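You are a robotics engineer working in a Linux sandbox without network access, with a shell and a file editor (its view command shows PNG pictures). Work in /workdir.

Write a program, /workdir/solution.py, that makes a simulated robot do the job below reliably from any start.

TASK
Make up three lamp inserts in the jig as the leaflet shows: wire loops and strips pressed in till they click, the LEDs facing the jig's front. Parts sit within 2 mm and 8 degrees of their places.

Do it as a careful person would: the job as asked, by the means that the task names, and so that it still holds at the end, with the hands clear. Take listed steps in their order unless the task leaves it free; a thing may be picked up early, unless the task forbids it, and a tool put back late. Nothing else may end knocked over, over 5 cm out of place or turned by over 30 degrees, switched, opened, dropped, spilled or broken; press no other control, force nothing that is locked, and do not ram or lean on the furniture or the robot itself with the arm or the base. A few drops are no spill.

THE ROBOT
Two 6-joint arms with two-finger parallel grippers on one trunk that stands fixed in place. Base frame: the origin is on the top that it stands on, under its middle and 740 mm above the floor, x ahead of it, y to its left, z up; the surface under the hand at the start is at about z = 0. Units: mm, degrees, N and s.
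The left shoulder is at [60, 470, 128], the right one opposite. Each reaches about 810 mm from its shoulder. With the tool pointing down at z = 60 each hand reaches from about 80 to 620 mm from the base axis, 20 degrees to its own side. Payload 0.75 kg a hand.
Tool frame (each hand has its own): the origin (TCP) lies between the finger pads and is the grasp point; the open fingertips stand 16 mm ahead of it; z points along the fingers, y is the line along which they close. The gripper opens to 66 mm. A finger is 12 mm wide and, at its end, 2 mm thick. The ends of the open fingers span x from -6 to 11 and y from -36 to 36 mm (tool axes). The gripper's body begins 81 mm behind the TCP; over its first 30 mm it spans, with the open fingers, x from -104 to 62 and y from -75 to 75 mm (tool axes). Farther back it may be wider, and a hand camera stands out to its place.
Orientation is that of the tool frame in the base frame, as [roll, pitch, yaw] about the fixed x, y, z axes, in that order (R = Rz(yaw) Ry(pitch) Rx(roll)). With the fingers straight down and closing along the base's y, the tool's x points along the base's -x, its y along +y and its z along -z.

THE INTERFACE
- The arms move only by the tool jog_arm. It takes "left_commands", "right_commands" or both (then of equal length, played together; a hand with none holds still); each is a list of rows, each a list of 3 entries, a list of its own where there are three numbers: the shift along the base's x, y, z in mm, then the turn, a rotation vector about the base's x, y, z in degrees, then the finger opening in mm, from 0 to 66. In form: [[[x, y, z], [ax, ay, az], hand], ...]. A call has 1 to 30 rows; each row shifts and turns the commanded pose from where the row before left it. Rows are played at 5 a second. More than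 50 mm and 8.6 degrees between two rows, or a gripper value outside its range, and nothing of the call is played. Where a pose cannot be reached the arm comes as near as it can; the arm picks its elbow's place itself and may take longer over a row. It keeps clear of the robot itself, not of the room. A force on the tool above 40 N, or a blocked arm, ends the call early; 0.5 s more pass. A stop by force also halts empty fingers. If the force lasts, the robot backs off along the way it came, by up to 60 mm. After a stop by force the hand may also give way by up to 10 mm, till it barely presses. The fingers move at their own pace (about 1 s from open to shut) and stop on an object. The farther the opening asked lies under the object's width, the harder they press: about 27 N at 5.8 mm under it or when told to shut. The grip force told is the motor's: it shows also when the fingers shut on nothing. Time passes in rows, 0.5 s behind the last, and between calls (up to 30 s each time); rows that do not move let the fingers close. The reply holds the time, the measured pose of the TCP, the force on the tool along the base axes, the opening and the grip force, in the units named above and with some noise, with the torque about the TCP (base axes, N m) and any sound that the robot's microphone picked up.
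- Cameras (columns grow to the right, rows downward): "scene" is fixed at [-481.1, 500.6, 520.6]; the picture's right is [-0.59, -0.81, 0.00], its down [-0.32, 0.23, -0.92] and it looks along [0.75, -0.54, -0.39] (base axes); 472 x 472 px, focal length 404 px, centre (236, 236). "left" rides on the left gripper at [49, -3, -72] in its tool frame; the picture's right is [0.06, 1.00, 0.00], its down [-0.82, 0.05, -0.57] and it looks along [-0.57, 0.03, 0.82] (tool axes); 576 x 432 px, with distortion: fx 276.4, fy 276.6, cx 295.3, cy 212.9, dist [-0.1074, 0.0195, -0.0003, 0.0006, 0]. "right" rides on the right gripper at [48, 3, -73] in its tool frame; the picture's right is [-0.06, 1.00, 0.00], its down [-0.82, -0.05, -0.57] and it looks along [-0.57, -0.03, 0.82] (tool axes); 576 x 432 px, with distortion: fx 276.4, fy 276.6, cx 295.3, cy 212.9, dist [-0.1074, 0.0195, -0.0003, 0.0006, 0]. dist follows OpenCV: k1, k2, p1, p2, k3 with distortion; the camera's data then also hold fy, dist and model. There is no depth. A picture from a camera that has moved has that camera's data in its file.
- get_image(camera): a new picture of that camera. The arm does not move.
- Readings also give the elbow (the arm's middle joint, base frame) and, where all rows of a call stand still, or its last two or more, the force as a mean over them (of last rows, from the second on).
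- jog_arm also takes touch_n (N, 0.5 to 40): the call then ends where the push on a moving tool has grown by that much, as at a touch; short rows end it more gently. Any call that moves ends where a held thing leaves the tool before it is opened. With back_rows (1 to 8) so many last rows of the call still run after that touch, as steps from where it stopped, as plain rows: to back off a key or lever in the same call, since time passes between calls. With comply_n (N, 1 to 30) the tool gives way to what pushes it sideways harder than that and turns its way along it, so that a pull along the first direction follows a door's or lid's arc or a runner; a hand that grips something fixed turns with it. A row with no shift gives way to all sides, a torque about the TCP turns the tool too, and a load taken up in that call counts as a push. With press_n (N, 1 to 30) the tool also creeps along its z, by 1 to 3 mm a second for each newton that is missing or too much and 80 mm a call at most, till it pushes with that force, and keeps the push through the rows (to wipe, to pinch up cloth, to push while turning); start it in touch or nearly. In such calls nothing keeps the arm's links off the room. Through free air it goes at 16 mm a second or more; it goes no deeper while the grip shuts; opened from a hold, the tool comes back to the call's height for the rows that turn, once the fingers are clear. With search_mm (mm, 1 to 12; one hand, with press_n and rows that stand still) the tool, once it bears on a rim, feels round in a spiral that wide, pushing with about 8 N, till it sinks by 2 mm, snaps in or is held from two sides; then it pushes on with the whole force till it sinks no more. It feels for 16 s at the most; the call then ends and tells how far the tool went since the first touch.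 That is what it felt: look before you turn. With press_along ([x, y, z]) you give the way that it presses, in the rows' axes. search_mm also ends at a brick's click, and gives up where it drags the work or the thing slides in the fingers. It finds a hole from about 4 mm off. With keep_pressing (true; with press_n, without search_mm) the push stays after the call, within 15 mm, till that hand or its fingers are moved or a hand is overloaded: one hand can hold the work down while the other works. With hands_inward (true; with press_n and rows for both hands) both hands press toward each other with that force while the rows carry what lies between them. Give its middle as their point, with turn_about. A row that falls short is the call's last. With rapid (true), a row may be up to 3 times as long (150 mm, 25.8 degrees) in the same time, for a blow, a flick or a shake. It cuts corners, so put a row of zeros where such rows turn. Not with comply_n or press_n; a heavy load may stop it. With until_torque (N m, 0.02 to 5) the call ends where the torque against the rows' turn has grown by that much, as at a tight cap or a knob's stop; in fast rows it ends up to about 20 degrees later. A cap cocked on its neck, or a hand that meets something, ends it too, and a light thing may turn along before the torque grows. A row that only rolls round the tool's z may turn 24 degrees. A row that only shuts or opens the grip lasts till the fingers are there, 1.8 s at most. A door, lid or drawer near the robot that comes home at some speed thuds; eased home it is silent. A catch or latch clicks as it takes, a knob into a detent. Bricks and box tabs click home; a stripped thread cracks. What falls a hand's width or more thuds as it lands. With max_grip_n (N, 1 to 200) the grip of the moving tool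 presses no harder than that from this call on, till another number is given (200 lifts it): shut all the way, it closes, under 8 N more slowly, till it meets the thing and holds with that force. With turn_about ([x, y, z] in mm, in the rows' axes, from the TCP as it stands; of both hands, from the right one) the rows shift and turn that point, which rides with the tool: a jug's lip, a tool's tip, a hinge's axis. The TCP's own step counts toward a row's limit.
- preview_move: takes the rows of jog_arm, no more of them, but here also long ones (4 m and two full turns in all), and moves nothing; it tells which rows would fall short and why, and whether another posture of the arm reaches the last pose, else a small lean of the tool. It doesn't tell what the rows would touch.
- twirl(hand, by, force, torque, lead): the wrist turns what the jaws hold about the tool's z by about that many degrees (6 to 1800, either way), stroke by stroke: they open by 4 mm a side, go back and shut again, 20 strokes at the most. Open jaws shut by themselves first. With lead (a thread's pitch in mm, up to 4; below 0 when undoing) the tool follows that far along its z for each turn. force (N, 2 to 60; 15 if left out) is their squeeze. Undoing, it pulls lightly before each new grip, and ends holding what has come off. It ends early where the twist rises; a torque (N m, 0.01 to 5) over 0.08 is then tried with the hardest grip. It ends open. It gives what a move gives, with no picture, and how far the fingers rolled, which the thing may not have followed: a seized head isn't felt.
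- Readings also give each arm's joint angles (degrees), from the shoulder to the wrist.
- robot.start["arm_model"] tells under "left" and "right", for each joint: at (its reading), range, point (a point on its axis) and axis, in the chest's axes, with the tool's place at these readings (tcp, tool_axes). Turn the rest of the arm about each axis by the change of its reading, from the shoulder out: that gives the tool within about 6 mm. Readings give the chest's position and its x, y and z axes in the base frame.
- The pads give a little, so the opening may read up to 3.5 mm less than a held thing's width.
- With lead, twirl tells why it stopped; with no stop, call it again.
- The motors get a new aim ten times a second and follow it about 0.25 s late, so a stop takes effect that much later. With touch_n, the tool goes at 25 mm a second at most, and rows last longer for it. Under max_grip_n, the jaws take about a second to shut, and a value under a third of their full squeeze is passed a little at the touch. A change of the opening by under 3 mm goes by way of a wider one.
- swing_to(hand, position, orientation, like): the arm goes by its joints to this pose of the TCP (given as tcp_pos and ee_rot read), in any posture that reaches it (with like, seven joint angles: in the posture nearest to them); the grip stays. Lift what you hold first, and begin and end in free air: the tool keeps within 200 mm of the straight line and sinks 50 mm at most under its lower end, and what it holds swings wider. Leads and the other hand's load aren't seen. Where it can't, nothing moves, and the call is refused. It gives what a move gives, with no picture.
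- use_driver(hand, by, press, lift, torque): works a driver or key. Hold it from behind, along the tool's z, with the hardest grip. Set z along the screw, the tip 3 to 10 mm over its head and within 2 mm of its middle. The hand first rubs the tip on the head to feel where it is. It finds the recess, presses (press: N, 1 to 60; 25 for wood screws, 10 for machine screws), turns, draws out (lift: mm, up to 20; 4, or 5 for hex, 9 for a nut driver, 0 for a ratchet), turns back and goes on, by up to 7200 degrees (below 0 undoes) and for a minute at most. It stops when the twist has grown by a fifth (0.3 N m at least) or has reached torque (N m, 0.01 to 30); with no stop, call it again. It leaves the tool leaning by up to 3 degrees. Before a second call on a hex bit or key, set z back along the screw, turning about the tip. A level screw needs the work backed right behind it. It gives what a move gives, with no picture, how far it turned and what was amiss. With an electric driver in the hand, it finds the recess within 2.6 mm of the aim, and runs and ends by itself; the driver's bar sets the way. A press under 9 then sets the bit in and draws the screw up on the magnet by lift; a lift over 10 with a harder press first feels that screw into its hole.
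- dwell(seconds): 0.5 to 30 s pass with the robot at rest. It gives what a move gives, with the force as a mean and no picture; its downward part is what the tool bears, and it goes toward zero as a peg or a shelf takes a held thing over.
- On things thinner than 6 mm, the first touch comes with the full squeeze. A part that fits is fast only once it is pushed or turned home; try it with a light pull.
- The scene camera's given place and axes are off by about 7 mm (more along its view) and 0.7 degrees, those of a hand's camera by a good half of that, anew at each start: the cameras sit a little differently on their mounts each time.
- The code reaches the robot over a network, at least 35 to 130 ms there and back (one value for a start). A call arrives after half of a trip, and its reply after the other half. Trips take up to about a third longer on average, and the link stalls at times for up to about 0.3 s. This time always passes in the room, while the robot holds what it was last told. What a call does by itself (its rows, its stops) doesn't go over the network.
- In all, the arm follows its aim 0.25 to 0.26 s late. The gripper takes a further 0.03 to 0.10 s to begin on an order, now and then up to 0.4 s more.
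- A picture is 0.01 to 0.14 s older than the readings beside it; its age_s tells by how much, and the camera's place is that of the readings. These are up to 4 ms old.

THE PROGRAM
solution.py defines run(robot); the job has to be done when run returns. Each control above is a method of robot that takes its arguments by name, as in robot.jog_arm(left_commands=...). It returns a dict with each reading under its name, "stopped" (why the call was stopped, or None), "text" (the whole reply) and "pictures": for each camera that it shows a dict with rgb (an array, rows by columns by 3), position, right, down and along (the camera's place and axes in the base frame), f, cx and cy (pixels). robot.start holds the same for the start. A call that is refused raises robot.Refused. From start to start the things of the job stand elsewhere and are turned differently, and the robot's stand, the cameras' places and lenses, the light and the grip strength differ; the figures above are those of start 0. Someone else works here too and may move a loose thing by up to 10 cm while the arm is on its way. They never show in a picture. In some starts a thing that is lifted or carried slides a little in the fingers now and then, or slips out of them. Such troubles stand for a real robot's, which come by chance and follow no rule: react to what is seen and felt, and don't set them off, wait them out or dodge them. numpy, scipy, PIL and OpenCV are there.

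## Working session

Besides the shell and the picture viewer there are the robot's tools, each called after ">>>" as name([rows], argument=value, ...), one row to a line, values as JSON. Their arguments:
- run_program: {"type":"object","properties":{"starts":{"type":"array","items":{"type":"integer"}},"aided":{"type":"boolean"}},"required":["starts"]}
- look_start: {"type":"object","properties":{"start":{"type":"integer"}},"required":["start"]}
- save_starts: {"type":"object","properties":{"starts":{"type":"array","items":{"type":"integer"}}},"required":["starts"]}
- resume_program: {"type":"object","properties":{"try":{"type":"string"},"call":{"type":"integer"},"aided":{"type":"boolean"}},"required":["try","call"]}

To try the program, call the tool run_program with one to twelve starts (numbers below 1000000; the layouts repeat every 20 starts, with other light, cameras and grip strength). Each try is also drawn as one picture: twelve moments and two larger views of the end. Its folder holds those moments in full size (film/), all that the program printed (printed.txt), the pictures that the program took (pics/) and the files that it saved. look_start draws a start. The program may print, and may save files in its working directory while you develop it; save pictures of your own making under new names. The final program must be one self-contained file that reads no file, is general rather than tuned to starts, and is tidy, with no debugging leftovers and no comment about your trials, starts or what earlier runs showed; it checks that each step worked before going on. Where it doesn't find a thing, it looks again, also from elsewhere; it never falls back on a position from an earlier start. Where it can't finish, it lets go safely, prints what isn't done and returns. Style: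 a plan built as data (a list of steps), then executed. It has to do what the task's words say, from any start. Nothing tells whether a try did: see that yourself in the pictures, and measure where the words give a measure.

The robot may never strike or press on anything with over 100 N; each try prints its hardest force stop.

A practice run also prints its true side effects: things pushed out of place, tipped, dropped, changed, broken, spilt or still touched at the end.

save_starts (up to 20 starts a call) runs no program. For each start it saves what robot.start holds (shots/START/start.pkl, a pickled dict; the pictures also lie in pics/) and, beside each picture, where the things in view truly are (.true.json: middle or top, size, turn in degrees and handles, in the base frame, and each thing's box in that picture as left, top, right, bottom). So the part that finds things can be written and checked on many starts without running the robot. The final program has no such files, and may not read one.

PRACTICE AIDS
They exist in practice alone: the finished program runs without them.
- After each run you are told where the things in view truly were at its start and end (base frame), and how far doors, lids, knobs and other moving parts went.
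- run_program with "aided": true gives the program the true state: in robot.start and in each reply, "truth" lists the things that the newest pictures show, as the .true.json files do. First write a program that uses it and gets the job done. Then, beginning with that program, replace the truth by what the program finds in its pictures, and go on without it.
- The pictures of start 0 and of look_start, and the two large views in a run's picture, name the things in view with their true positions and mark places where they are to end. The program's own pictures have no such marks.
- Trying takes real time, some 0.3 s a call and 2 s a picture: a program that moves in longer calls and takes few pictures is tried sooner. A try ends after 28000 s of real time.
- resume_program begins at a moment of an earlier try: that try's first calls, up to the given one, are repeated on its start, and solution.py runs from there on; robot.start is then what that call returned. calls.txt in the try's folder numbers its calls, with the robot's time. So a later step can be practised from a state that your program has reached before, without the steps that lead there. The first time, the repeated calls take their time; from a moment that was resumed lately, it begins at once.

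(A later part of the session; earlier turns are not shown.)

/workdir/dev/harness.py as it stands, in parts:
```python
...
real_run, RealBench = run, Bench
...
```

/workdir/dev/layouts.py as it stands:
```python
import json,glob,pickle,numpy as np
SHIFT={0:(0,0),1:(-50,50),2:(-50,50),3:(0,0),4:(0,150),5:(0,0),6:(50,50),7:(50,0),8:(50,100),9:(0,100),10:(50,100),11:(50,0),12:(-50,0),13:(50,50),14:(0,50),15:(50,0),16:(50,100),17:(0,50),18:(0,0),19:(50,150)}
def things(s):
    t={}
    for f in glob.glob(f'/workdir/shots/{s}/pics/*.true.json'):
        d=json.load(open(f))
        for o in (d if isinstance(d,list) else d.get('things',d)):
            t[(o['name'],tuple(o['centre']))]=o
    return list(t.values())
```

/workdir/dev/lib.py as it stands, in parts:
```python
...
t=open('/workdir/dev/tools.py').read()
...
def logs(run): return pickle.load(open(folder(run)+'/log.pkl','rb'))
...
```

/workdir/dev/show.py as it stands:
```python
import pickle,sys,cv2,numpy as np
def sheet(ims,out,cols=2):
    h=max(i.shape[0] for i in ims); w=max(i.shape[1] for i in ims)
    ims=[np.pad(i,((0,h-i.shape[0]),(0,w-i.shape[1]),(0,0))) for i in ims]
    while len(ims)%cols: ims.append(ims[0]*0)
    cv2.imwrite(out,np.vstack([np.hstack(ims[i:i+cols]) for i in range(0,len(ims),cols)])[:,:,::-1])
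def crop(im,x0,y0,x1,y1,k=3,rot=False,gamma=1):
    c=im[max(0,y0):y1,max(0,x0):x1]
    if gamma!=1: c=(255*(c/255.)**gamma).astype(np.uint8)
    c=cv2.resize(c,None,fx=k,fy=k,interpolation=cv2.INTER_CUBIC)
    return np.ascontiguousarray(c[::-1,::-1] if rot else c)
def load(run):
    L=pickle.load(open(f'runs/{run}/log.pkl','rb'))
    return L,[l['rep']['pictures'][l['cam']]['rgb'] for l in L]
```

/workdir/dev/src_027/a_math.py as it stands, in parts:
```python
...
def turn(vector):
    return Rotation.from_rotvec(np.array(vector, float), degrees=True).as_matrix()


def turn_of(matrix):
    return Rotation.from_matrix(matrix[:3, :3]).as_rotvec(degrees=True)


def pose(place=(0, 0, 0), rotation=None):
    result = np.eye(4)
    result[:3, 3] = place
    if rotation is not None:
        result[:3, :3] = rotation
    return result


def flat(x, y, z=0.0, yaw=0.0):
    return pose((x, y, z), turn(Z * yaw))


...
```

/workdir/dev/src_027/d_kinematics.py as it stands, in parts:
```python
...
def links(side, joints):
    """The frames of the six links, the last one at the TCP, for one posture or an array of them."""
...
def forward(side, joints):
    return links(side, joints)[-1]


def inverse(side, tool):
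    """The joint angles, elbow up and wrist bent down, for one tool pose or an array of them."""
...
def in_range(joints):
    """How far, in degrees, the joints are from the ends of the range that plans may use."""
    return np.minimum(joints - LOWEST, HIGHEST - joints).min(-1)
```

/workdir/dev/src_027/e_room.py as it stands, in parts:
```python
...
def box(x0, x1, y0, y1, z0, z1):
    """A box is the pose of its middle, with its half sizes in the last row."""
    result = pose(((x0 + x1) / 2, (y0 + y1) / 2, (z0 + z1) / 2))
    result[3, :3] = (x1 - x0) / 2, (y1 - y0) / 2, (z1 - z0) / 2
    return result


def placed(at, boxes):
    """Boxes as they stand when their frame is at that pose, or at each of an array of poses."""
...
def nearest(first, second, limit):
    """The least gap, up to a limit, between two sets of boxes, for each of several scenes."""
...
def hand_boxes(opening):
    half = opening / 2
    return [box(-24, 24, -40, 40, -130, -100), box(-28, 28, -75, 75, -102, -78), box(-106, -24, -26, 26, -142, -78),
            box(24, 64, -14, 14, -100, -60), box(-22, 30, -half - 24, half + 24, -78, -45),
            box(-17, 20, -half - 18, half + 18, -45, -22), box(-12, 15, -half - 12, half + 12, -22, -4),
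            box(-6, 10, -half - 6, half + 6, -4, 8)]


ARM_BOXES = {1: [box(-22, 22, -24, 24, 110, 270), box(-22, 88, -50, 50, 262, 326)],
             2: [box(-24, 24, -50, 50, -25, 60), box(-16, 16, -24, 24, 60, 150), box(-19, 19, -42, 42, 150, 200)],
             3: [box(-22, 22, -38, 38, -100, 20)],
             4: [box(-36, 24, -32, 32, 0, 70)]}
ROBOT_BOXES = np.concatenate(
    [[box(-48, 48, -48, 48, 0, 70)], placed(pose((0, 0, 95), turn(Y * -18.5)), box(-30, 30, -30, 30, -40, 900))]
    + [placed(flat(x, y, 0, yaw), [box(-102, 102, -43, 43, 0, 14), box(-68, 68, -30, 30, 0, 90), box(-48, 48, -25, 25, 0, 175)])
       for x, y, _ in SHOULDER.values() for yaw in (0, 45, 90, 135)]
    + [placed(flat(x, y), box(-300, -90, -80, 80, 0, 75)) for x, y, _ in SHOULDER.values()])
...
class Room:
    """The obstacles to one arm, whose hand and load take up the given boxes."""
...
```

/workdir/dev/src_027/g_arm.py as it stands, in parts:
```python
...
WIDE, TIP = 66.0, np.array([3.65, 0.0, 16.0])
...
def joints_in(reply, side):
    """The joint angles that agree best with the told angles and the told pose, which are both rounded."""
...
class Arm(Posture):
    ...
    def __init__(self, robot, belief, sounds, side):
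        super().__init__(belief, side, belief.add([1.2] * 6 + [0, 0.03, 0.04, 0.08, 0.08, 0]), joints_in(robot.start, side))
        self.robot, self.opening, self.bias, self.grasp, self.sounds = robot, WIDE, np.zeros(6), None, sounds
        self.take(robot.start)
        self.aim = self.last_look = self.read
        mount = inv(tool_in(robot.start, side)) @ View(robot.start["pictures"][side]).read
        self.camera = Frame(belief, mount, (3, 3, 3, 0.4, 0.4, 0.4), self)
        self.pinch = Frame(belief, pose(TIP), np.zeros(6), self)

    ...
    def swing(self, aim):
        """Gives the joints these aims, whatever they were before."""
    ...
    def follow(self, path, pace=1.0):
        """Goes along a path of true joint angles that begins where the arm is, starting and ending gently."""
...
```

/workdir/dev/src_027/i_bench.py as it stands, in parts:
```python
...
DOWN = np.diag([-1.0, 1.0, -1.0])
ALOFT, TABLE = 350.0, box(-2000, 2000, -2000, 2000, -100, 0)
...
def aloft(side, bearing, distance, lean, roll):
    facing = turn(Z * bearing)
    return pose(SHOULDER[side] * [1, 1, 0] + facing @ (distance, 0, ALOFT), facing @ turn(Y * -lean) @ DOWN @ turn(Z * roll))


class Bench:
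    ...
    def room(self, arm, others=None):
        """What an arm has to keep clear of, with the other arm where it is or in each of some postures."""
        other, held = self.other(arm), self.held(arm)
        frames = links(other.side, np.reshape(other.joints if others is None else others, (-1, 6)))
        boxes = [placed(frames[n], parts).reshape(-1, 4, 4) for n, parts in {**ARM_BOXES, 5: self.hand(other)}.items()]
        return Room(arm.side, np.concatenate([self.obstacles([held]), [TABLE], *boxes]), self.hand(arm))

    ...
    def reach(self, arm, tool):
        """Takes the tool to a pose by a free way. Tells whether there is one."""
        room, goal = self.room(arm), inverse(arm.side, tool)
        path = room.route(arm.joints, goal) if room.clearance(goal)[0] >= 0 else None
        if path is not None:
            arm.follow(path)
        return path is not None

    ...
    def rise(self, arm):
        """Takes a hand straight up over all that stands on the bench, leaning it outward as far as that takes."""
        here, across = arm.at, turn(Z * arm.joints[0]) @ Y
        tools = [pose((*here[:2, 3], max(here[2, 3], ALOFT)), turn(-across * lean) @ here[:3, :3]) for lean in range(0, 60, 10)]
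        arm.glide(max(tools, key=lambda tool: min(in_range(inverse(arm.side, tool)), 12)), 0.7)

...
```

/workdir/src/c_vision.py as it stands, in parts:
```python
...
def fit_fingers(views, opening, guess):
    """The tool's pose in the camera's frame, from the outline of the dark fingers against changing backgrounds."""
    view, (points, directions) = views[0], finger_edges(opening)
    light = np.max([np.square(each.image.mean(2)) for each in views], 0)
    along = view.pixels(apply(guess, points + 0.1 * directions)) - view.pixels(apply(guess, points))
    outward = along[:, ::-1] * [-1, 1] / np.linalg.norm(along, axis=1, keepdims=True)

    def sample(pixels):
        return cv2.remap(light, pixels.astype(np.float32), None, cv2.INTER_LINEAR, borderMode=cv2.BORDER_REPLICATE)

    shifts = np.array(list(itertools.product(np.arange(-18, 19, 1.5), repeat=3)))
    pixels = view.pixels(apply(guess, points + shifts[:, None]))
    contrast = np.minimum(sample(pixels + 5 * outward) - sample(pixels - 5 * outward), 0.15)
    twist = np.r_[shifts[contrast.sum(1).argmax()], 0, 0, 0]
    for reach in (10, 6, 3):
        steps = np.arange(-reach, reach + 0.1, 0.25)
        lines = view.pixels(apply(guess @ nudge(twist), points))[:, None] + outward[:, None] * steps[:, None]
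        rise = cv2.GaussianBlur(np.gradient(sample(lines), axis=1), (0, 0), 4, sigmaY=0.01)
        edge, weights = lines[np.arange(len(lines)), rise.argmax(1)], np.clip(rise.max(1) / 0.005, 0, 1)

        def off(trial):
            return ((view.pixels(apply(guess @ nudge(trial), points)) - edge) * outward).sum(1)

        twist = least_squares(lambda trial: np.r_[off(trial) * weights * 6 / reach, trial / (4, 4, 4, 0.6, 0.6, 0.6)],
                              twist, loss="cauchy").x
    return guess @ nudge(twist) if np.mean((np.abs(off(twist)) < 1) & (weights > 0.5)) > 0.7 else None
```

```bash
cd /workdir && sed -i 's/np.arange(-18, 19, 1.5), repeat=3/np.linspace(-24, 24, 31), repeat=3/; s/trial \/ (4, 4, 4, 0.6/trial \/ (6, 6, 6, 0.6/' src/c_vision.py && sed -i 's/mount, (3, 3, 3, 0.4/mount, (5, 5, 5, 0.4/' src/g_arm.py && cat > /tmp/a.py <<'E'
exec(open('/workdir/dev/lib.py').read())
S=[(f,pickle.load(open(f,'rb'))) for f in glob.glob('shots/*/start.pkl')]
S+=[(r,pickle.load(open(r+'/log.pkl','rb'))[0][0][2]) for r in glob.glob('runs/027*')]
for f,s in sorted(S,key=lambda t:t[0]):
    print(f[5:17].ljust(13),*[f"{np.round(s[k+'_tcp_pos'])} {np.round(joints_in(s,k))} {in_range(joints_in(s,k)):.0f} |" for k in ('left','right')])
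print(S[0][1]['arm_model']['left'])
L,M=logs('027_start29')
for c in range(55,62): print(c,L[c][0],L[c][2].get('text','')[:900] if L[c][0]!='get_image' else '')
E
python3 /tmp/a.py
```

```text
027_start20   [287.  -8. 210.] [-65.  46.  21.   0. 114. -64.] -3 | [ 377. -438.  248.] [ 6. -7. 94.  0. 94.  6.] 28 |
027_start23   [287. -11. 210.] [-65.  50.  14.  -0. 118. -64.] -10 | [ 314. -486.  332.] [ -3. -16.  87.  -0. 110.  -3.] 12 |
027_start24   [314. 163. 283.] [-50.  10.  67.  -0. 105. -50.] 17 | [ 316. -156.  212.] [51. 10. 81.  0. 91. 50.] 31 |
027_start25   [348.  45. 210.] [-56.  37.  38.  -0. 107. -55.] 14 | [ 358. -321.  259.] [27. -4. 89.  0. 96. 26.] 26 |
027_start27   [351.  37. 210.] [-56.  41.  31.   0. 110. -56.] 7 | [ 415. -386.  243.] [13.  2. 85. -0. 94. 13.] 28 |
027_start28   [284.  46. 262.] [-62.  31.  39.  -0. 112. -62.] 10 | [ 291. -200.  290.] [ 49.   1.  77.  -0. 103.  49.] 19 |
027_start29   [342.  89. 253.] [-53.  27.  46.  -0. 108. -53.] 14 | [ 328. -259.  283.] [ 38.  -2.  82.  -0. 101.  38.] 21 |
027_start30   [336. 106. 210.] [-53.  21.  65.   0.  96. -52.] 26 | [ 343. -238.  234.] [39.  2. 87. -0. 93. 39.] 29 |
027_start31   [350.  48. 210.] [-55.  36.  39.  -0. 106. -55.] 15 | [ 271. -228.  318.] [ 49.  -4.  78.   0. 108.  49.] 14 |
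027_start32   [396. 468. 252.] [-0. -4. 90.  0. 95. -0.] 27 | [ 382. -341.  259.] [22. -1. 86.  0. 97. 22.] 25 |
027_start33   [288.   2. 210.] [-64.  40.  32.  -0. 109. -64.] 8 | [ 335. -335.  299.] [ 26.  -8.  85.  -0. 104.  26.] 18 |
027_start35   [350.  42. 210.] [-56.  39.  35.   0. 108. -55.] 11 | [ 314. -276.  249.] [37. -7. 94.  0. 94. 37.] 28 |
/0/start.pkl  [287.   4. 210.] [-64.  39.  34.  -0. 108. -64.] 10 | [ 375. -371.  236.] [17. -5. 94.  0. 92. 17.] 30 |
/1/start.pkl  [396. 469. 262.] [-0. -3. 88.  0. 97.  0.] 25 | [ 348. -332.  269.] [26. -6. 89.  0. 98. 26.] 24 |
/10/start.pk  [338. 102. 238.] [-53.  23.  57.  -0. 102. -53.] 20 | [ 394. -279.  212.] [30.  6. 86. -0. 90. 30.] 32 |
/11/start.pk  [346.  67. 210.] [-55.  30.  50.  -0. 101. -54.] 21 | [ 354. -359.  234.] [21. -8. 98. -0. 91. 21.] 31 |
/12/start.pk  [350.  31. 210.] [-56.  43.  26.  -0. 112. -56.] 2 | [ 348. -388.  284.] [ 16. -10.  90.  -0. 101.  16.] 21 |
/13/start.pk  [288.  -2. 210.] [-64.  42.  29.  -0. 110. -64.] 5 | [ 329. -258.  269.] [38. -2. 85. -0. 99. 38.] 23 |
/14/start.pk  [351.  32. 210.] [-56.  43.  27.   0. 112. -56.] 3 | [ 392. -277.  212.] [30.  6. 86. -0. 90. 30.] 32 |
/15/start.pk  [350.  39. 210.] [-56.  40.  33.  -0. 109. -56.] 9 | [ 299. -293.  308.] [ 37.  -9.  85.  -0. 105.  36.] 17 |
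/16/start.pk  [329. 126. 211.] [-52.  16.  72.  -0.  93. -52.] 29 | [ 337. -247.  258.] [39.  0. 84.  0. 97. 39.] 25 |
/17/start.pk  [344.  78. 211.] [-54.  28.  54.   0. 100. -54.] 22 | [ 344. -237.  241.] [39.  2. 85. -0. 94. 39.] 28 |
/18/start.pk  [394. 471. 202.] [ 0. -4. 99. -0. 86.  0.] 36 | [ 270. -319.  341.] [ 36. -15.  84.   0. 112.  35.] 10 |
/19/start.pk  [325. 137. 211.] [-51.  14.  75.  -0.  93. -51.] 29 | [ 334. -108.  211.] [53. 20. 66.  0. 95. 52.] 27 |
/2/start.pkl  [284.  51. 266.] [-62.  29.  40.  -0. 112. -61.] 10 | [ 312. -279.  315.] [ 37.  -5.  79.  -0. 107.  37.] 15 |
/3/start.pkl  [395. 470. 202.] [-0. -4. 99.  0. 86.  0.] 36 | [ 268. -322.  340.] [ 35. -15.  84.  -0. 112.  35.] 10 |
/4/start.pkl  [369. 196. 211.] [-41.  12.  78.  -0.  92. -41.] 30 | [ 330. -121.  211.] [52. 17. 70.  0. 94. 52.] 28 |
/5/start.pkl  [288.  10. 210.] [-64.  37.  38.  -0. 106. -63.] 14 | [ 317. -319.  332.] [ 30.  -8.  79.   0. 110.  30.] 12 |
/6/start.pkl  [287.   4. 210.] [-64.  39.  34.  -0. 108. -63.] 10 | [ 274. -224.  322.] [ 49.  -3.  75.   0. 109.  49.] 13 |
/7/start.pkl  [287.   7. 210.] [-64.  38.  36.  -0. 107. -63.] 12 | [ 447. -381.  212.] [13.  8. 83. -0. 90. 13.] 32 |
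/8/start.pkl  [351.  30. 209.] [-57.  45.  24.   0. 113. -56.] 0 | [ 327. -260.  276.] [ 38.  -2.  84.   0. 100.  38.] 22 |
/9/start.pkl  [351.  31. 209.] [-56.  44.  25.   0. 112. -56.] 1 | [ 329. -257.  213.] [38. -2. 96.  0. 88. 38.] 34 |
{'at': [0.0, -3.69, 0.0, 99.31, -0.1, 85.55, -0.35], 'range': [[-175.0, 175.0], [-104.0, 70.0], [0.0, 0.0], [2.0, 178.0], [-175.0, 175.0], [-105.0, 126.0], [-175.0, 175.0]], 'point': [[60.0, 470.0, -48.0], [60.0, 470.0, 0.0], [60.0, 470.0, 0.0], [100.1, 470.0, 303.2], [299.2, 470.0, 283.7], [398.7, 470.0, 273.9], [396.5, 470.2, 169.1]], 'axis': [[0.0, 0.0, -1.0], [0.0, 1.0, 0.0], [0.0, 0.0, 0.0], [0.0, 1.0, 0.0], [-0.9952, 0.0, 0.0979], [0.0002, 1.0, 0.0017], [0.0204, -0.0017, 0.9998]], 'slides': [False, False, False, False, False, False, False], 'tcp': [394.7, 470.3, 74.2], 'tool_axes': [[-0.9998, 0.0055, 0.0196], [0.0055, 1.0, 0.0016], [-0.0196, 0.0017, -0.9998]]}
55 get_image 
56 jog_arm time_s: 81.8
left_tcp_pos: [191.1, 398.7, 66.5]
left_ee_rot: [-179.3, 19.2, -91.3]
left_ft_force: [2.1, -3.4, -0.2]
left_moment: [0.01, 0.11, 0.12]
left_gripper_width: 20.5
left_finger_force: 0.1
left_joint angles: [47.1, -22.1, 0.0, 147.4, -14.8, 68.9, 142.7]
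left_elbow: [20.9, 512.0, 428.0]
right_tcp_pos: [387.8, -281.7, 349.5]
right_ee_rot: [-163.7, -25.6, -3.8]
right_ft_force: [-0.6, -0.1, -0.3]
right_moment: [0.01, -0.02, 0.0]
right_gripper_width: 66.0
right_finger_force: 0.2
right_joint angles: [29.8, -12.9, 0.0, 85.7, 0.2, 77.1, -150.1]
right_elbow: [52.0, -474.1, 434.0]
left joints allow a turn about the tool's z of: [310.0, -30.0]
chest position: [-0.2, -0.0, 128.2]
chest axes: [[1.0, 0.0, 0.0], [0.0, 1.0, 0.0], [0.0, 0.0, 1.0]]
57 get_image 
58 jog_arm time_s: 83.2
left_tcp_pos: [190.8, 403.1, 55.3]
left_ee_rot: [-179.5, 19.3, -91.6]
left_ft_force: [0.4, -0.3, 2.9]
left_moment: [0.08, 0.01, 0.1]
left_gripper_width: 20.5
left_finger_force: 0.1
left_joint angles: [46.2, -21.0, 0.0, 149.2, -15.3, 66.0, 142.5]
left_elbow: [24.1, 507.0, 428.9]
left hand out of reach, approached as far as the arm can: row 3 (row 3: the arm would meet the robot's body; short by 4.0 mm and 1.0 degrees)
right_tcp_pos: [387.8, -281.7, 349.5]
right_ee_rot: [-163.7, -25.6, -3.8]
right_ft_force: [-0.3, 0.6, 1.0]
right_moment: [0.0, 0.0, -0.01]
right_gripper_width: 66.0
right_finger_force: 0.0
right_joint angles: [29.8, -12.9, 0.0, 85.7, 0.2, 77.1, -150.1]
right_elbow: [52.0, -474.1, 434.0]
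left joints allow a turn about the tool's z of: [40.0, 0.0]
chest position: [-0.2, -0.0, 128.2]
chest axes: [[1.0, 0.0, 0.0], [0.0, 1.0, 0.0], [0.0, 0.0, 1.0]]
59 jog_arm time_s: 84.2
left_tcp_pos: [189.7, 404.4, 50.9]
left_ee_rot: [179.3, 20.4, -91.9]
left_ft_force: [-2.7, 1.9, 0.3]
left_moment: [-0.11, 0.04, -0.04]
left_gripper_width: 20.5
left_finger_force: 0.1
left_joint angles: [46.2, -19.2, 0.0, 149.2, -15.3, 65.8, 142.6]
left_elbow: [31.0, 500.0, 431.3]
right_tcp_pos: [387.8, -281.7, 349.5]
right_ee_rot: [-163.7, -25.6, -3.9]
right_ft_force: [-0.2, 0.0, -0.8]
right_moment: [0.02, -0.01, -0.01]
right_gripper_width: 66.0
right_finger_force: 0.0
right_joint angles: [29.8, -12.9, 0.0, 85.7, 0.2, 77.1, -150.1]
right_elbow: [52.0, -474.1, 434.0]
left joints allow a turn about the tool's z of: [310.0, -30.0]
chest position: [-0.2, -0.0, 128.2]
chest axes: [[1.0, 0.0, 0.0], [0.0, 1.0, 0.0], [0.0, 0.0, 1.0]]
60 jog_arm time_s: 85.2
left_tcp_pos: [190.1, 404.8, 50.9]
left_ee_rot: [179.4, 20.4, -91.7]
left_ft_force: [-1.1, 1.8, 0.5]
left_moment: [-0.11, -0.04, -0.09]
left_gripper_width: 20.5
left_finger_force: 0.0
left_joint angles: [46.0, -19.2, 0.0, 149.2, -15.3, 65.7, 142.6]
left_elbow: [31.0, 500.0, 431.3]
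right_tcp_pos: [387.8, -281.7, 349.5]
right_ee_rot: [-163.7, -25.6, -3.9]
right_ft_force: [0.2, 0.2, 0.8]
right_moment: [0.0, 0.01, 0.02]
right_gripper_width: 66.0
right_finger_force: 0.0
right_joint angles: [29.8, -12.9, 0.0, 85.7, 0.2, 77.1, -150.1]
right_elbow: [52.0, -474.1, 434.0]
left joints allow a turn about the tool's z of: [310.0, -30.0]
chest position: [-0.2, -0.0, 128.2]
chest axes: [[1.0, 0.0, 0.0], [0.0, 1.0, 0.0], [0.0, 0.0, 1.0]]
61 jog_arm time_s: 86.2
left_tcp_pos: [189.8, 405.2, 50.1]
left_ee_rot: [179.2, 20.7, -91.4]
left_ft_force: [-1.2, -0.1, -2.4]
left_moment: [-0.08, -0.04, -0.08]
left_gripper_width: 20.5
left_finger_force: 0.1
left_joint angles: [46.0, -18.8, 0.0, 149.2, -15.3, 65.8, 143.0]
left_elbow: [31.9, 499.0, 431.0]
right_tcp_pos: [387.8, -281.7, 349.5]
right_ee_rot: [-163.7, -25.6, -3.9]
right_ft_force: [-0.5, 0.7, -0.6]
right_moment: [-0.01, 0.01, 0.01]
right_gripper_width: 66.0
right_finger_force: 0.0
right_joint angles: [29.8, -12.9, 0.0, 85.7, 0.2, 77.1, -150.1]
right_elbow: [52.0, -474.1, 434.0]
left joints allow a turn about the tool's z of: [310.0, -30.0]
chest position: [-0.2, -0.0, 128.2]
chest axes: [[1.0, 0.0, 0.0], [0.0, 1.0, 0.0], [0.0, 0.0, 1.0]]
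```

```bash
cd /workdir && cat dev/exp.sh && cat > dev/e13.py <<'E'
def experiment(robot):
    rng=np.random.default_rng(1); out=[]; side='left'
    b=RealBench(robot); arm=b.arms[side]; arm.swing(arm.read); b.rise(arm); arm.opening=20.
    arm.follow([arm.joints,inverse(side,aloft(side,-30,280,0,0))])
    here=forward(side,arm.aim); room=Room(side,ROBOT_BOXES,hand_boxes(20.)); room.AMPLE=80.
    while len(out)<700:
        x,y=rng.uniform(60,260),rng.uniform(-60,560)
        tool=flat(x,y,0,rng.uniform(-180,180))@pose((0,0,rng.uniform(8,40)),turn(Y*-rng.uniform(-50,68))@DOWN)@pose(-TIP)
        q=inverse(side,tool)
        if in_range(q)<3: continue
        frames=links(side,q[None]); hand=placed(frames[5],room.hand); armb=np.concatenate([placed(frames[n],bx) for n,bx in ARM_BOXES.items()],1)
        gap=nearest(np.concatenate([armb,hand],1),room.obstacles,80.)[0]
        if not 0<gap<45 or nearest(hand,np.array([[TABLE]]),9.)[0]<0: continue
        hi=inverse(side,pose((60*np.cos(np.radians(q[0])),60*np.sin(np.radians(q[0])),120))@tool)
        tools=forward(side,np.concatenate([np.linspace(arm.aim,hi,7),[q]]))
        rows=[[(c[:3,3]-a[:3,3]).tolist(),turn_of(c[:3,:3]@a[:3,:3].T).tolist(),20.] for a,c in zip(tools,tools[1:])]
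        try: r=robot._r.preview_move(left_commands=rows); t=r['text']
        except robot.Refused as e: t='REF '+str(e)
        out.append((tool,q,gap,t))
        if len(out)<4: print(t)
    pickle.dump(out,open('prev.pkl','wb'))
E
dev/exp.sh e13.py 0
```

```text
#!/bin/bash
cd /workdir; { cat src/*.py; echo; echo "LAST, LOUD, RESUME = 99, ${2:-0}, '${3}'"; cat dev/harness.py dev/$1; } > solution.py; python3 -m py_compile solution.py
```

>>> run_program(starts=[29])

```text
start 29: the program ran to its end; ended at 75 s after 703 calls; force stops 0; side effects: none; picture: runs/028_start29/film.png
truly, at the start (base frame, mm): switch cap middle [148.0, 154.0, 11.0], turned 15.0 degrees; switch cap middle [468.0, 431.0, 11.0], turned -90.0 degrees; switch cap middle [190.0, 415.0, 11.0], turned 179.0 degrees; wire loop middle [239.0, -129.0, 24.0], turned -90.0 degrees; wire loop middle [239.0, -174.0, 24.0], turned -90.0 degrees; light strip middle [367.0, 448.0, 156.0], turned 180.0 degrees; wire loop middle [239.0, -219.0, 24.0], turned -90.0 degrees; wire loop middle [291.0, -129.0, 24.0], turned -90.0 degrees; light strip middle [367.0, 390.0, 156.0], turned 180.0 degrees; wire loop middle [291.0, -174.0, 24.0], turned -90.0 degrees; wire loop middle [291.0, -221.0, 24.0], turned -90.0 degrees; light strip middle [367.0, 332.0, 156.0], turned 180.0 degrees; insert leaflet middle [546.0, 138.0, 133.0], turned -90.0 degrees; led stick middle [357.0, -432.0, 44.0], turned -90.0 degrees; battery middle [313.0, -432.0, 35.0], turned -90.0 degrees; led stick middle [357.0, -480.0, 44.0], turned -90.0 degrees
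truly, at the end (base frame, mm): switch cap middle [148.0, 154.0, 11.0], turned 15.0 degrees; switch cap middle [468.0, 431.0, 11.0], turned -90.0 degrees; switch cap middle [190.0, 415.0, 11.0], turned 179.0 degrees; wire loop middle [239.0, -129.0, 24.0], turned -90.0 degrees; wire loop middle [239.0, -174.0, 24.0], turned -90.0 degrees; light strip middle [367.0, 448.0, 156.0], turned 180.0 degrees; wire loop middle [239.0, -219.0, 24.0], turned -90.0 degrees; wire loop middle [291.0, -129.0, 24.0], turned -90.0 degrees; light strip middle [367.0, 390.0, 156.0], turned 180.0 degrees; wire loop middle [291.0, -174.0, 24.0], turned -90.0 degrees; wire loop middle [291.0, -221.0, 24.0], turned -90.0 degrees; light strip middle [367.0, 332.0, 156.0], turned 180.0 degrees; led stick middle [357.0, -432.0, 44.0], turned -90.0 degrees; battery middle [313.0, -432.0, 35.0], turned -90.0 degrees; led stick middle [357.0, -480.0, 44.0], turned -90.0 degrees; battery middle [313.0, -480.0, 35.0], turned -90.0 degrees
left hand would fall short: row 7 (row 7: the arm would meet the robot's body; short by 70.0 mm and 0.0 degrees; no clear posture reaches the last pose from here)
every row is in reach
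every row is in reach
calls 3 pics 0 wall 176 cpu 3
```

```bash
cd /workdir && cat > /tmp/a.py <<'E'
exec(open('/workdir/dev/lib.py').read())
P=pickle.load(open('runs/028_start29/prev.pkl','rb'))
from collections import Counter
print(Counter(re.sub(r'[\d.]+','N',p[3])[:130] for p in P).most_common(8))
bad=np.array(['row 7' in p[3] and 'row 6' not in p[3] for p in P]); ok=np.array(['every row' in p[3] for p in P])
gap=np.array([p[2] for p in P]); pos=np.array([p[0][:3,3] for p in P])
nearbase=pos[:,1]>250
for nm,sel in (('base',nearbase),('trunk',~nearbase)):
  for lo in range(0,45,5):
    s=sel&(gap>=lo)&(gap<lo+5); print(nm,lo,(s&bad).sum(),(s&ok).sum(),(s&~ok&~bad).sum())
# which hand box / where is the closest to the base axis
for p,b_,o in zip(P,bad,ok):
    if b_ and p[2]>14:
        H=placed(p[0],hand_boxes(20.)); g=[nearest(h[None,None],ROBOT_BOXES[None],80)[0] for h in H]
        print(p[0][:3,3],p[1],round(p[2]),int(np.argmin(g)),re.search(r'short by [\d.]+',p[3])[0], H[int(np.argmin(g))][:3,3])
E
python3 /tmp/a.py | cut -c1-200 | head -90
```

```text
[('every row is in reach', 534), ("left hand would fall short: row N (row N: the arm would meet the robot's body; short by N mm and N degrees; no clear posture reach", 132), ('left hand would fall sho
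base 0 28 3 0
base 5 37 2 0
base 10 27 7 0
base 15 17 11 0
base 20 10 22 0
base 25 10 34 0
base 30 2 43 0
base 35 0 31 0
base 40 0 37 0
trunk 0 1 10 3
trunk 5 0 18 1
trunk 10 0 16 2
trunk 15 0 14 1
trunk 20 0 17 2
trunk 25 0 31 4
trunk 30 0 24 2
trunk 35 0 80 18
trunk 40 0 134 1
[ 86.42 276.71  49.24] [-135.6     5.84  152.7    54.65   73.98 -160.35] 27 1 short by 21.0 [ 10.28 300.91  90.67]
[104.03 568.46  44.71] [ 74.7    0.78 142.08  -4.8   81.13  -4.15] 19 7 short by 33.0 [103.61 565.66  44.67]
[200.71 492.44  40.59] [ 58.66   8.33 147.45 -33.61  78.9  164.68] 19 6 short by 22.0 [199.08 504.27  45.94]
[254.75 500.26  26.18] [  7.21 -28.79 162.52   3.79  25.02  -7.53] 28 3 short by 7.0 [186.08 486.15  84.67]
[194.52 503.72  36.83] [  6.18 -27.61 155.95   6.67  55.2   54.55] 15 1 short by 24.0 [200.67 495.75 126.26]
[197.25 502.85  45.08] [   1.21  -24.73  152.73    9.95   60.26 -137.7 ] 21 1 short by 8.0 [209.74 489.61 133.22]
[210.77 347.54  28.22] [ -76.7   -17.71  161.96   55.02   46.42 -126.71] 15 1 short by 7.0 [157.43 341.   100.41]
[144.98 378.57  50.35] [ -9.65   1.6  144.75 -22.6   81.31 164.06] 24 7 short by 31.0 [144.71 378.47  47.54]
[164.29 540.92  44.49] [ 57.88  -8.39 146.55 -15.32  73.49 -18.35] 23 7 short by 32.0 [164.04 538.16  43.95]
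[159.98 362.04  52.67] [-42.37 -28.85 152.84  -4.16  58.82 129.82] 17 1 short by 5.0 [166.91 363.27 142.4 ]
[181.87 532.71  45.52] [  33.78  -36.38  158.75   -5.55   54.08 -126.13] 15 2 short by 24.0 [109.39 554.84 148.39]
[132.88 320.8   27.74] [-105.65    2.68  147.98   36.26   69.19 -156.75] 32 5 short by 4.0 [109.76 309.77  49.38]
[226.31 355.07  23.3 ] [ -80.78    1.53  154.88   56.96   60.5  -154.08] 29 1 short by 18.0 [164.92 323.42  81.01]
[ 60.9  331.75  38.52] [-110.44  -14.87  149.8    15.73   65.12   28.45] 27 7 short by 9.0 [ 63.13 333.14  37.5 ]
[125.48 297.66  32.46] [-114.93   -2.51  153.4    47.35   63.97   29.19] 29 1 short by 23.0 [ 59.46 296.75  93.62]
[109.26 312.19  22.73] [-103.31  -14.77  155.37   31.77   53.24   48.45] 16 1 short by 12.0 [ 69.28 308.1  103.25]
[ 97.92 345.68  45.34] [-43.75 -11.09 148.73 -19.6   71.63 155.72] 19 7 short by 10.0 [ 98.48 345.59  42.57]
[180.46 490.76  43.46] [  7.1   -2.97 142.01   1.68  77.37   1.85] 25 7 short by 21.0 [177.67 490.54  43.04]
[231.73 506.68  22.74] [-18.9  -10.7  152.8   33.61  54.79  44.18] 28 1 short by 5.0 [234.11 462.84 101.31]
[ 76.77 284.9   28.83] [-115.95  -18.38  157.71   40.4    47.91 -118.58] 20 1 short by 4.0 [ 38.18 304.52 107.73]
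[173.76 446.18  48.96] [ -39.33  -19.62  152.33   16.59   70.28 -152.38] 14 4 short by 39.0 [181.47 415.75 102.  ]
[176.01 534.96  44.4 ] [   5.63   -4.98  144.32   16.03   74.99 -162.49] 20 7 short by 7.0 [176.39 534.82  41.6 ]
[182.77 535.95  50.07] [ 56.88  -3.1  143.24 -20.02  77.59 160.52] 32 7 short by 7.0 [182.78 536.14  47.25]
[247.64 435.23  49.19] [ -62.15   -1.97  154.83   53.18   69.38 -153.64] 22 1 short by 9.0 [202.26 376.78 100.42]
[181.82 534.51  46.16] [ 58.47 -22.25 154.24 -22.97  64.09 -43.76] 14 1 short by 20.0 [165.69 568.62 127.87]
[143.93 351.89  45.31] [ -63.2   -26.66  153.43    7.35   57.97 -130.07] 18 1 short by 4.0 [138.41 341.19 134.5 ]
[167.55 389.4   22.72] [-14.82   6.57 141.01 -15.14  75.1  -11.59] 14 7 short by 4.0 [164.74 389.09  22.68]
[217.59 457.85  24.55] [ 26.82  -4.19 148.19 -27.09  64.28 151.92] 23 1 short by 6.0 [232.56 506.79  98.58]
[182.62 354.68  38.48] [  4.44  10.15 145.91 -39.64  77.61 162.59] 24 1 short by 4.0 [232.15 414.78  83.6 ]
[151.44 351.83  41.79] [-45.58 -31.82 157.24  -6.39  51.44  60.36] 16 1 short by 7.0 [153.41 361.02 131.29]
[176.7  456.94  53.18] [ 27.11  -0.88 144.76 -19.14  81.7  164.96] 26 7 short by 27.0 [176.61 456.82  50.35]
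[162.4  394.97  46.55] [-50.12  -3.38 142.04   8.98  77.73   9.83] 29 7 short by 30.0 [161.2  397.51  46.16]
[ 80.04 281.88  47.  ] [-27.94   5.18 154.96 -55.22  72.89 161.66] 19 1 short by 21.0 [145.96 326.89  88.56]
[199.81 424.86  37.4 ] [ -32.87  -20.    151.8    12.79   59.15 -140.37] 20 7 short by 10.0 [200.05 423.46  34.95]
[116.7  552.37  45.34] [ 50.93 -13.16 148.97   2.36  73.98   3.3 ] 16 7 short by 59.0 [114.82 550.39  44.6 ]
[163.7  398.7   34.65] [-28.74 -10.1  147.03  -3.91  68.57  -6.16] 17 7 short by 21.0 [161.19 399.63  33.72]
[163.78 454.92  45.44] [ -5.92   3.36 140.95  -1.24  83.2   -0.98] 21 7 short by 50.0 [160.96 455.13  45.56]
[186.68 481.56  47.  ] [ -13.98  -21.72  151.96   13.23   66.13 -148.94] 19 1 short by 17.0 [205.38 457.49 131.69]
[ 86.27 355.17  41.84] [-106.38   -1.25  145.44   17.17   77.49   14.45] 18 7 short by 25.0 [ 88.12 357.3   41.79]
[133.69 344.98  42.02] [-55.66 -27.45 154.41  -3.36  55.81 136.35] 22 1 short by 8.0 [139.71 343.91 131.82]
[121.24 355.89  45.71] [-44.79 -17.4  149.6  -11.81  67.75 -23.6 ] 27 7 short by 17.0 [118.72 356.55  44.62]
[242.68 551.87  32.02] [ 18.86 -32.07 164.7   14.32  21.9  -23.99] 23 3 short by 10.0 [178.1  513.45  83.88]
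[153.11 407.09  38.76] [ -5.02  -0.6  146.   -16.26  77.08 -13.15] 15 7 short by 60.0 [150.42 406.21  38.73]
[164.68 371.4   42.95] [-77.06 -15.84 152.38  26.05  65.71  36.55] 19 1 short by 7.0 [135.84 336.01 120.51]
```

```bash
cd /workdir && cat > /tmp/a.py <<'E'
exec(open('/workdir/dev/lib.py').read())
P=[p for p in pickle.load(open('runs/028_start29/prev.pkl','rb')) if p[0][1,3]>250]
bad=np.array(['every row' not in p[3] for p in P]); Q=np.array([p[1] for p in P])
fr=links('left',Q); H=placed(fr[5],hand_boxes(20.))
def gap(r,h):
    B=np.concatenate([placed(flat(60,470,0,yaw),box(-r,r,-r*.414,r*.414,0,h)) for yaw in (0,45,90,135)])
    return nearest(H,B[None],40.)
res=[]
G={(r,h):gap(r,h)<2 for r in range(60,150,5) for h in range(10,230,10)}
for (a,ga) in G.items():
    for (b,gb) in G.items():
        if b[0]<a[0] and b[1]>a[1]:
            g=ga|gb; res.append((4*(bad&~g).sum()+(~bad&g).sum(),(bad&~g).sum(),(~bad&g).sum(),a,b))
for r in sorted(res)[:10]: print(r)
print(bad.sum(),(~bad).sum())
E
python3 /tmp/a.py
```

```text
(np.int64(45), np.int64(3), np.int64(33), (115, 70), (100, 80))
(np.int64(46), np.int64(0), np.int64(46), (115, 80), (85, 100))
(np.int64(46), np.int64(0), np.int64(46), (115, 80), (85, 110))
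(np.int64(46), np.int64(3), np.int64(34), (120, 60), (100, 80))
(np.int64(46), np.int64(4), np.int64(30), (120, 50), (105, 80))
(np.int64(47), np.int64(0), np.int64(47), (115, 80), (90, 90))
(np.int64(47), np.int64(3), np.int64(35), (115, 70), (105, 80))
(np.int64(48), np.int64(0), np.int64(48), (115, 80), (90, 100))
(np.int64(48), np.int64(0), np.int64(48), (115, 80), (95, 90))
(np.int64(48), np.int64(2), np.int64(40), (115, 70), (100, 90))
131 190
```

```bash
cd /workdir && grep -E "==|TROUBLE|heard [sp]|seated|chosen" runs/027_start24/notes.txt | grep -v "heard None None" | cut -c1-130 | awk '{c=substr($1,2)+0; if (c>600) print}' | head -70; python3 - <<'E'
exec(open('/workdir/dev/lib.py').read())
for run in sorted(glob.glob('runs/027*')+glob.glob('runs/021*')):
    L,M=pickle.load(open(run+'/log.pkl','rb'))
    o=[(c,re.search('out of reach.*',r['text'])[0][-70:]) for c,(n,k,r) in L.items() if 'out of reach' in r.get('text','')]
    print(run,len(o),o[:2])
E
```

```text
[646] TROUBLE the cap doesn't go in
[647] == 1 cap in the right ring wall 1029
[764] TROUBLE the cap doesn't go in
[777] == 1 cap in the right ring wall 1184
[777] chosen cap 0.26 left [131.9  271.26  -0.01] 6.36 0.24
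[895] TROUBLE the cap doesn't go in
[896] == 1 cap in the right ring wall 1327
[986] TROUBLE the left arm was stopped: stopped in row 2 (left hand): the held thing left the tool; the commanded pose is now the 
[987] == 2 cap in the left ring wall 1435
[1027] chosen cap 0.27 left [240.86 546.1    0.  ] 6.36 0.24
[1049] seated False [True] [-0.2   0.4   0.1  -0.14 -0.39  0.34]
[1049] == 3 cap in the middle ring wall 1566
[1089] chosen cap 0.24 left [348.46 217.26   0.  ] 6.36 0.24
[1114] seated False [True] [-0.07  0.03  0.15 -0.22  0.1   0.63]
[1114] == 4 back loop in the left ring wall 1720
[1114] chosen loop 0.84 left [239.38 -80.25  11.98] 1.90 0.25
[1134] heard snap None
[1139] seated True [True] [ 0.    0.   -0.01 -0.08  0.29 -0.03]
[1139] == 5 front loop in the left ring wall 1758
[1139] chosen loop 1.66 left [291.4  -80.38  11.99] 1.90 0.56
[1155] heard snap None
[1160] seated True [True] [ 0.09  0.03 -0.05 -0.07  0.07 -0.41]
[1160] == 6 back loop in the middle ring wall 1793
[1160] chosen loop 1.04 right [ 239.45 -125.48   11.98] 1.90 1.00
[1225] TROUBLE something is in the right hand's way
[1226] == 6 back loop in the middle ring wall 1891
[1252] heard snap None
[1256] seated True [True] [-0.01 -0.01  0.02  0.02  0.18  0.78]
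[1256] == 7 front loop in the middle ring wall 1929
[1256] chosen loop 0.72 right [ 291.31 -125.5    11.97] 1.90 0.56
[1296] TROUBLE something is in the right hand's way
[1297] == 7 front loop in the middle ring wall 1988
[1303] TROUBLE something is in the right hand's way
[1322] TROUBLE the loop isn't seen where it was
[1322] == 7 front loop in the middle ring wall 2024
[1322] chosen loop 0.80 right [ 239.25 -170.35   11.97] 1.90 0.56
[1328] TROUBLE something is in the right hand's way
[1328] == 7 front loop in the middle ring wall 2030
[1328] chosen loop 0.80 right [ 291.13 -170.36   11.96] 1.90 0.56
[1356] TROUBLE something is in the right hand's way
[1372] TROUBLE the loop isn't seen where it was
[1372] == 7 front loop in the middle ring wall 2083
[1372] chosen loop 0.86 right [ 239.14 -170.42   12.  ] 1.90 0.56
[1378] TROUBLE something is in the right hand's way
[1378] == 7 front loop in the middle ring wall 2088
[1378] chosen loop 0.86 right [ 239.2  -170.41   12.  ] 1.90 0.56
[1442] TROUBLE something is in the right hand's way
[1457] TROUBLE the loop isn't seen where it was
[1457] == 7 front loop in the middle ring wall 2189
[1457] TROUBLE no loop is found
[1457] == 7 front loop in the middle ring wall 2189
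[1457] TROUBLE no loop is found
[1457] == 11 strip in the middle ring wall 2189
[1457] chosen strip inf left [365.04 496.05  12.03] 1.80 0.01
[1457] TROUBLE no hand can take the strip there
[1457] == 11 strip in the middle ring wall 2189
[1457] chosen strip inf left [365.04 496.05  12.03] 1.80 0.01
[1457] TROUBLE no hand can take the strip there
[1457] == 11 strip in the middle ring wall 2189
[1457] chosen strip inf left [365.04 496.05  12.03] 1.80 0.01
[1457] TROUBLE no hand can take the strip there
[1457] == 11 strip in the middle ring wall 2189
[1457] chosen strip inf left [365.04 496.05  12.03] 1.80 0.01
[1457] TROUBLE no hand can take the strip there
[1457] == 11 strip in the middle ring wall 2189
[1457] chosen strip inf left [365.04 496.05  12.03] 1.80 0.01
[1457] TROUBLE no hand can take the strip there
[1457] == 11 strip in the middle ring wall 2189
[1457] chosen strip inf left [365.04 496.05  12.03] 1.80 0.01
[1457] TROUBLE no hand can take the strip there
runs/021_start1 0 []
runs/021_start14 0 []
runs/021_start2 0 []
runs/021_start3 0 []
runs/021_start4 0 []
runs/021_start5 0 []
runs/021_start6 0 []
runs/021_start7 0 []
runs/027_start20 0 []
runs/027_start23 0 []
runs/027_start24 0 []
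runs/027_start25 0 []
runs/027_start27 0 []
runs/027_start28 0 []
runs/027_start29 2 [(58, " the arm would meet the robot's body; short by 4.0 mm and 1.0 degrees)"), (63, " the arm would meet the robot's body; short by 6.0 mm and 0.0 degrees)")]
runs/027_start30 0 []
runs/027_start31 0 []
runs/027_start32 0 []
runs/027_start33 0 []
runs/027_start35 0 []
```

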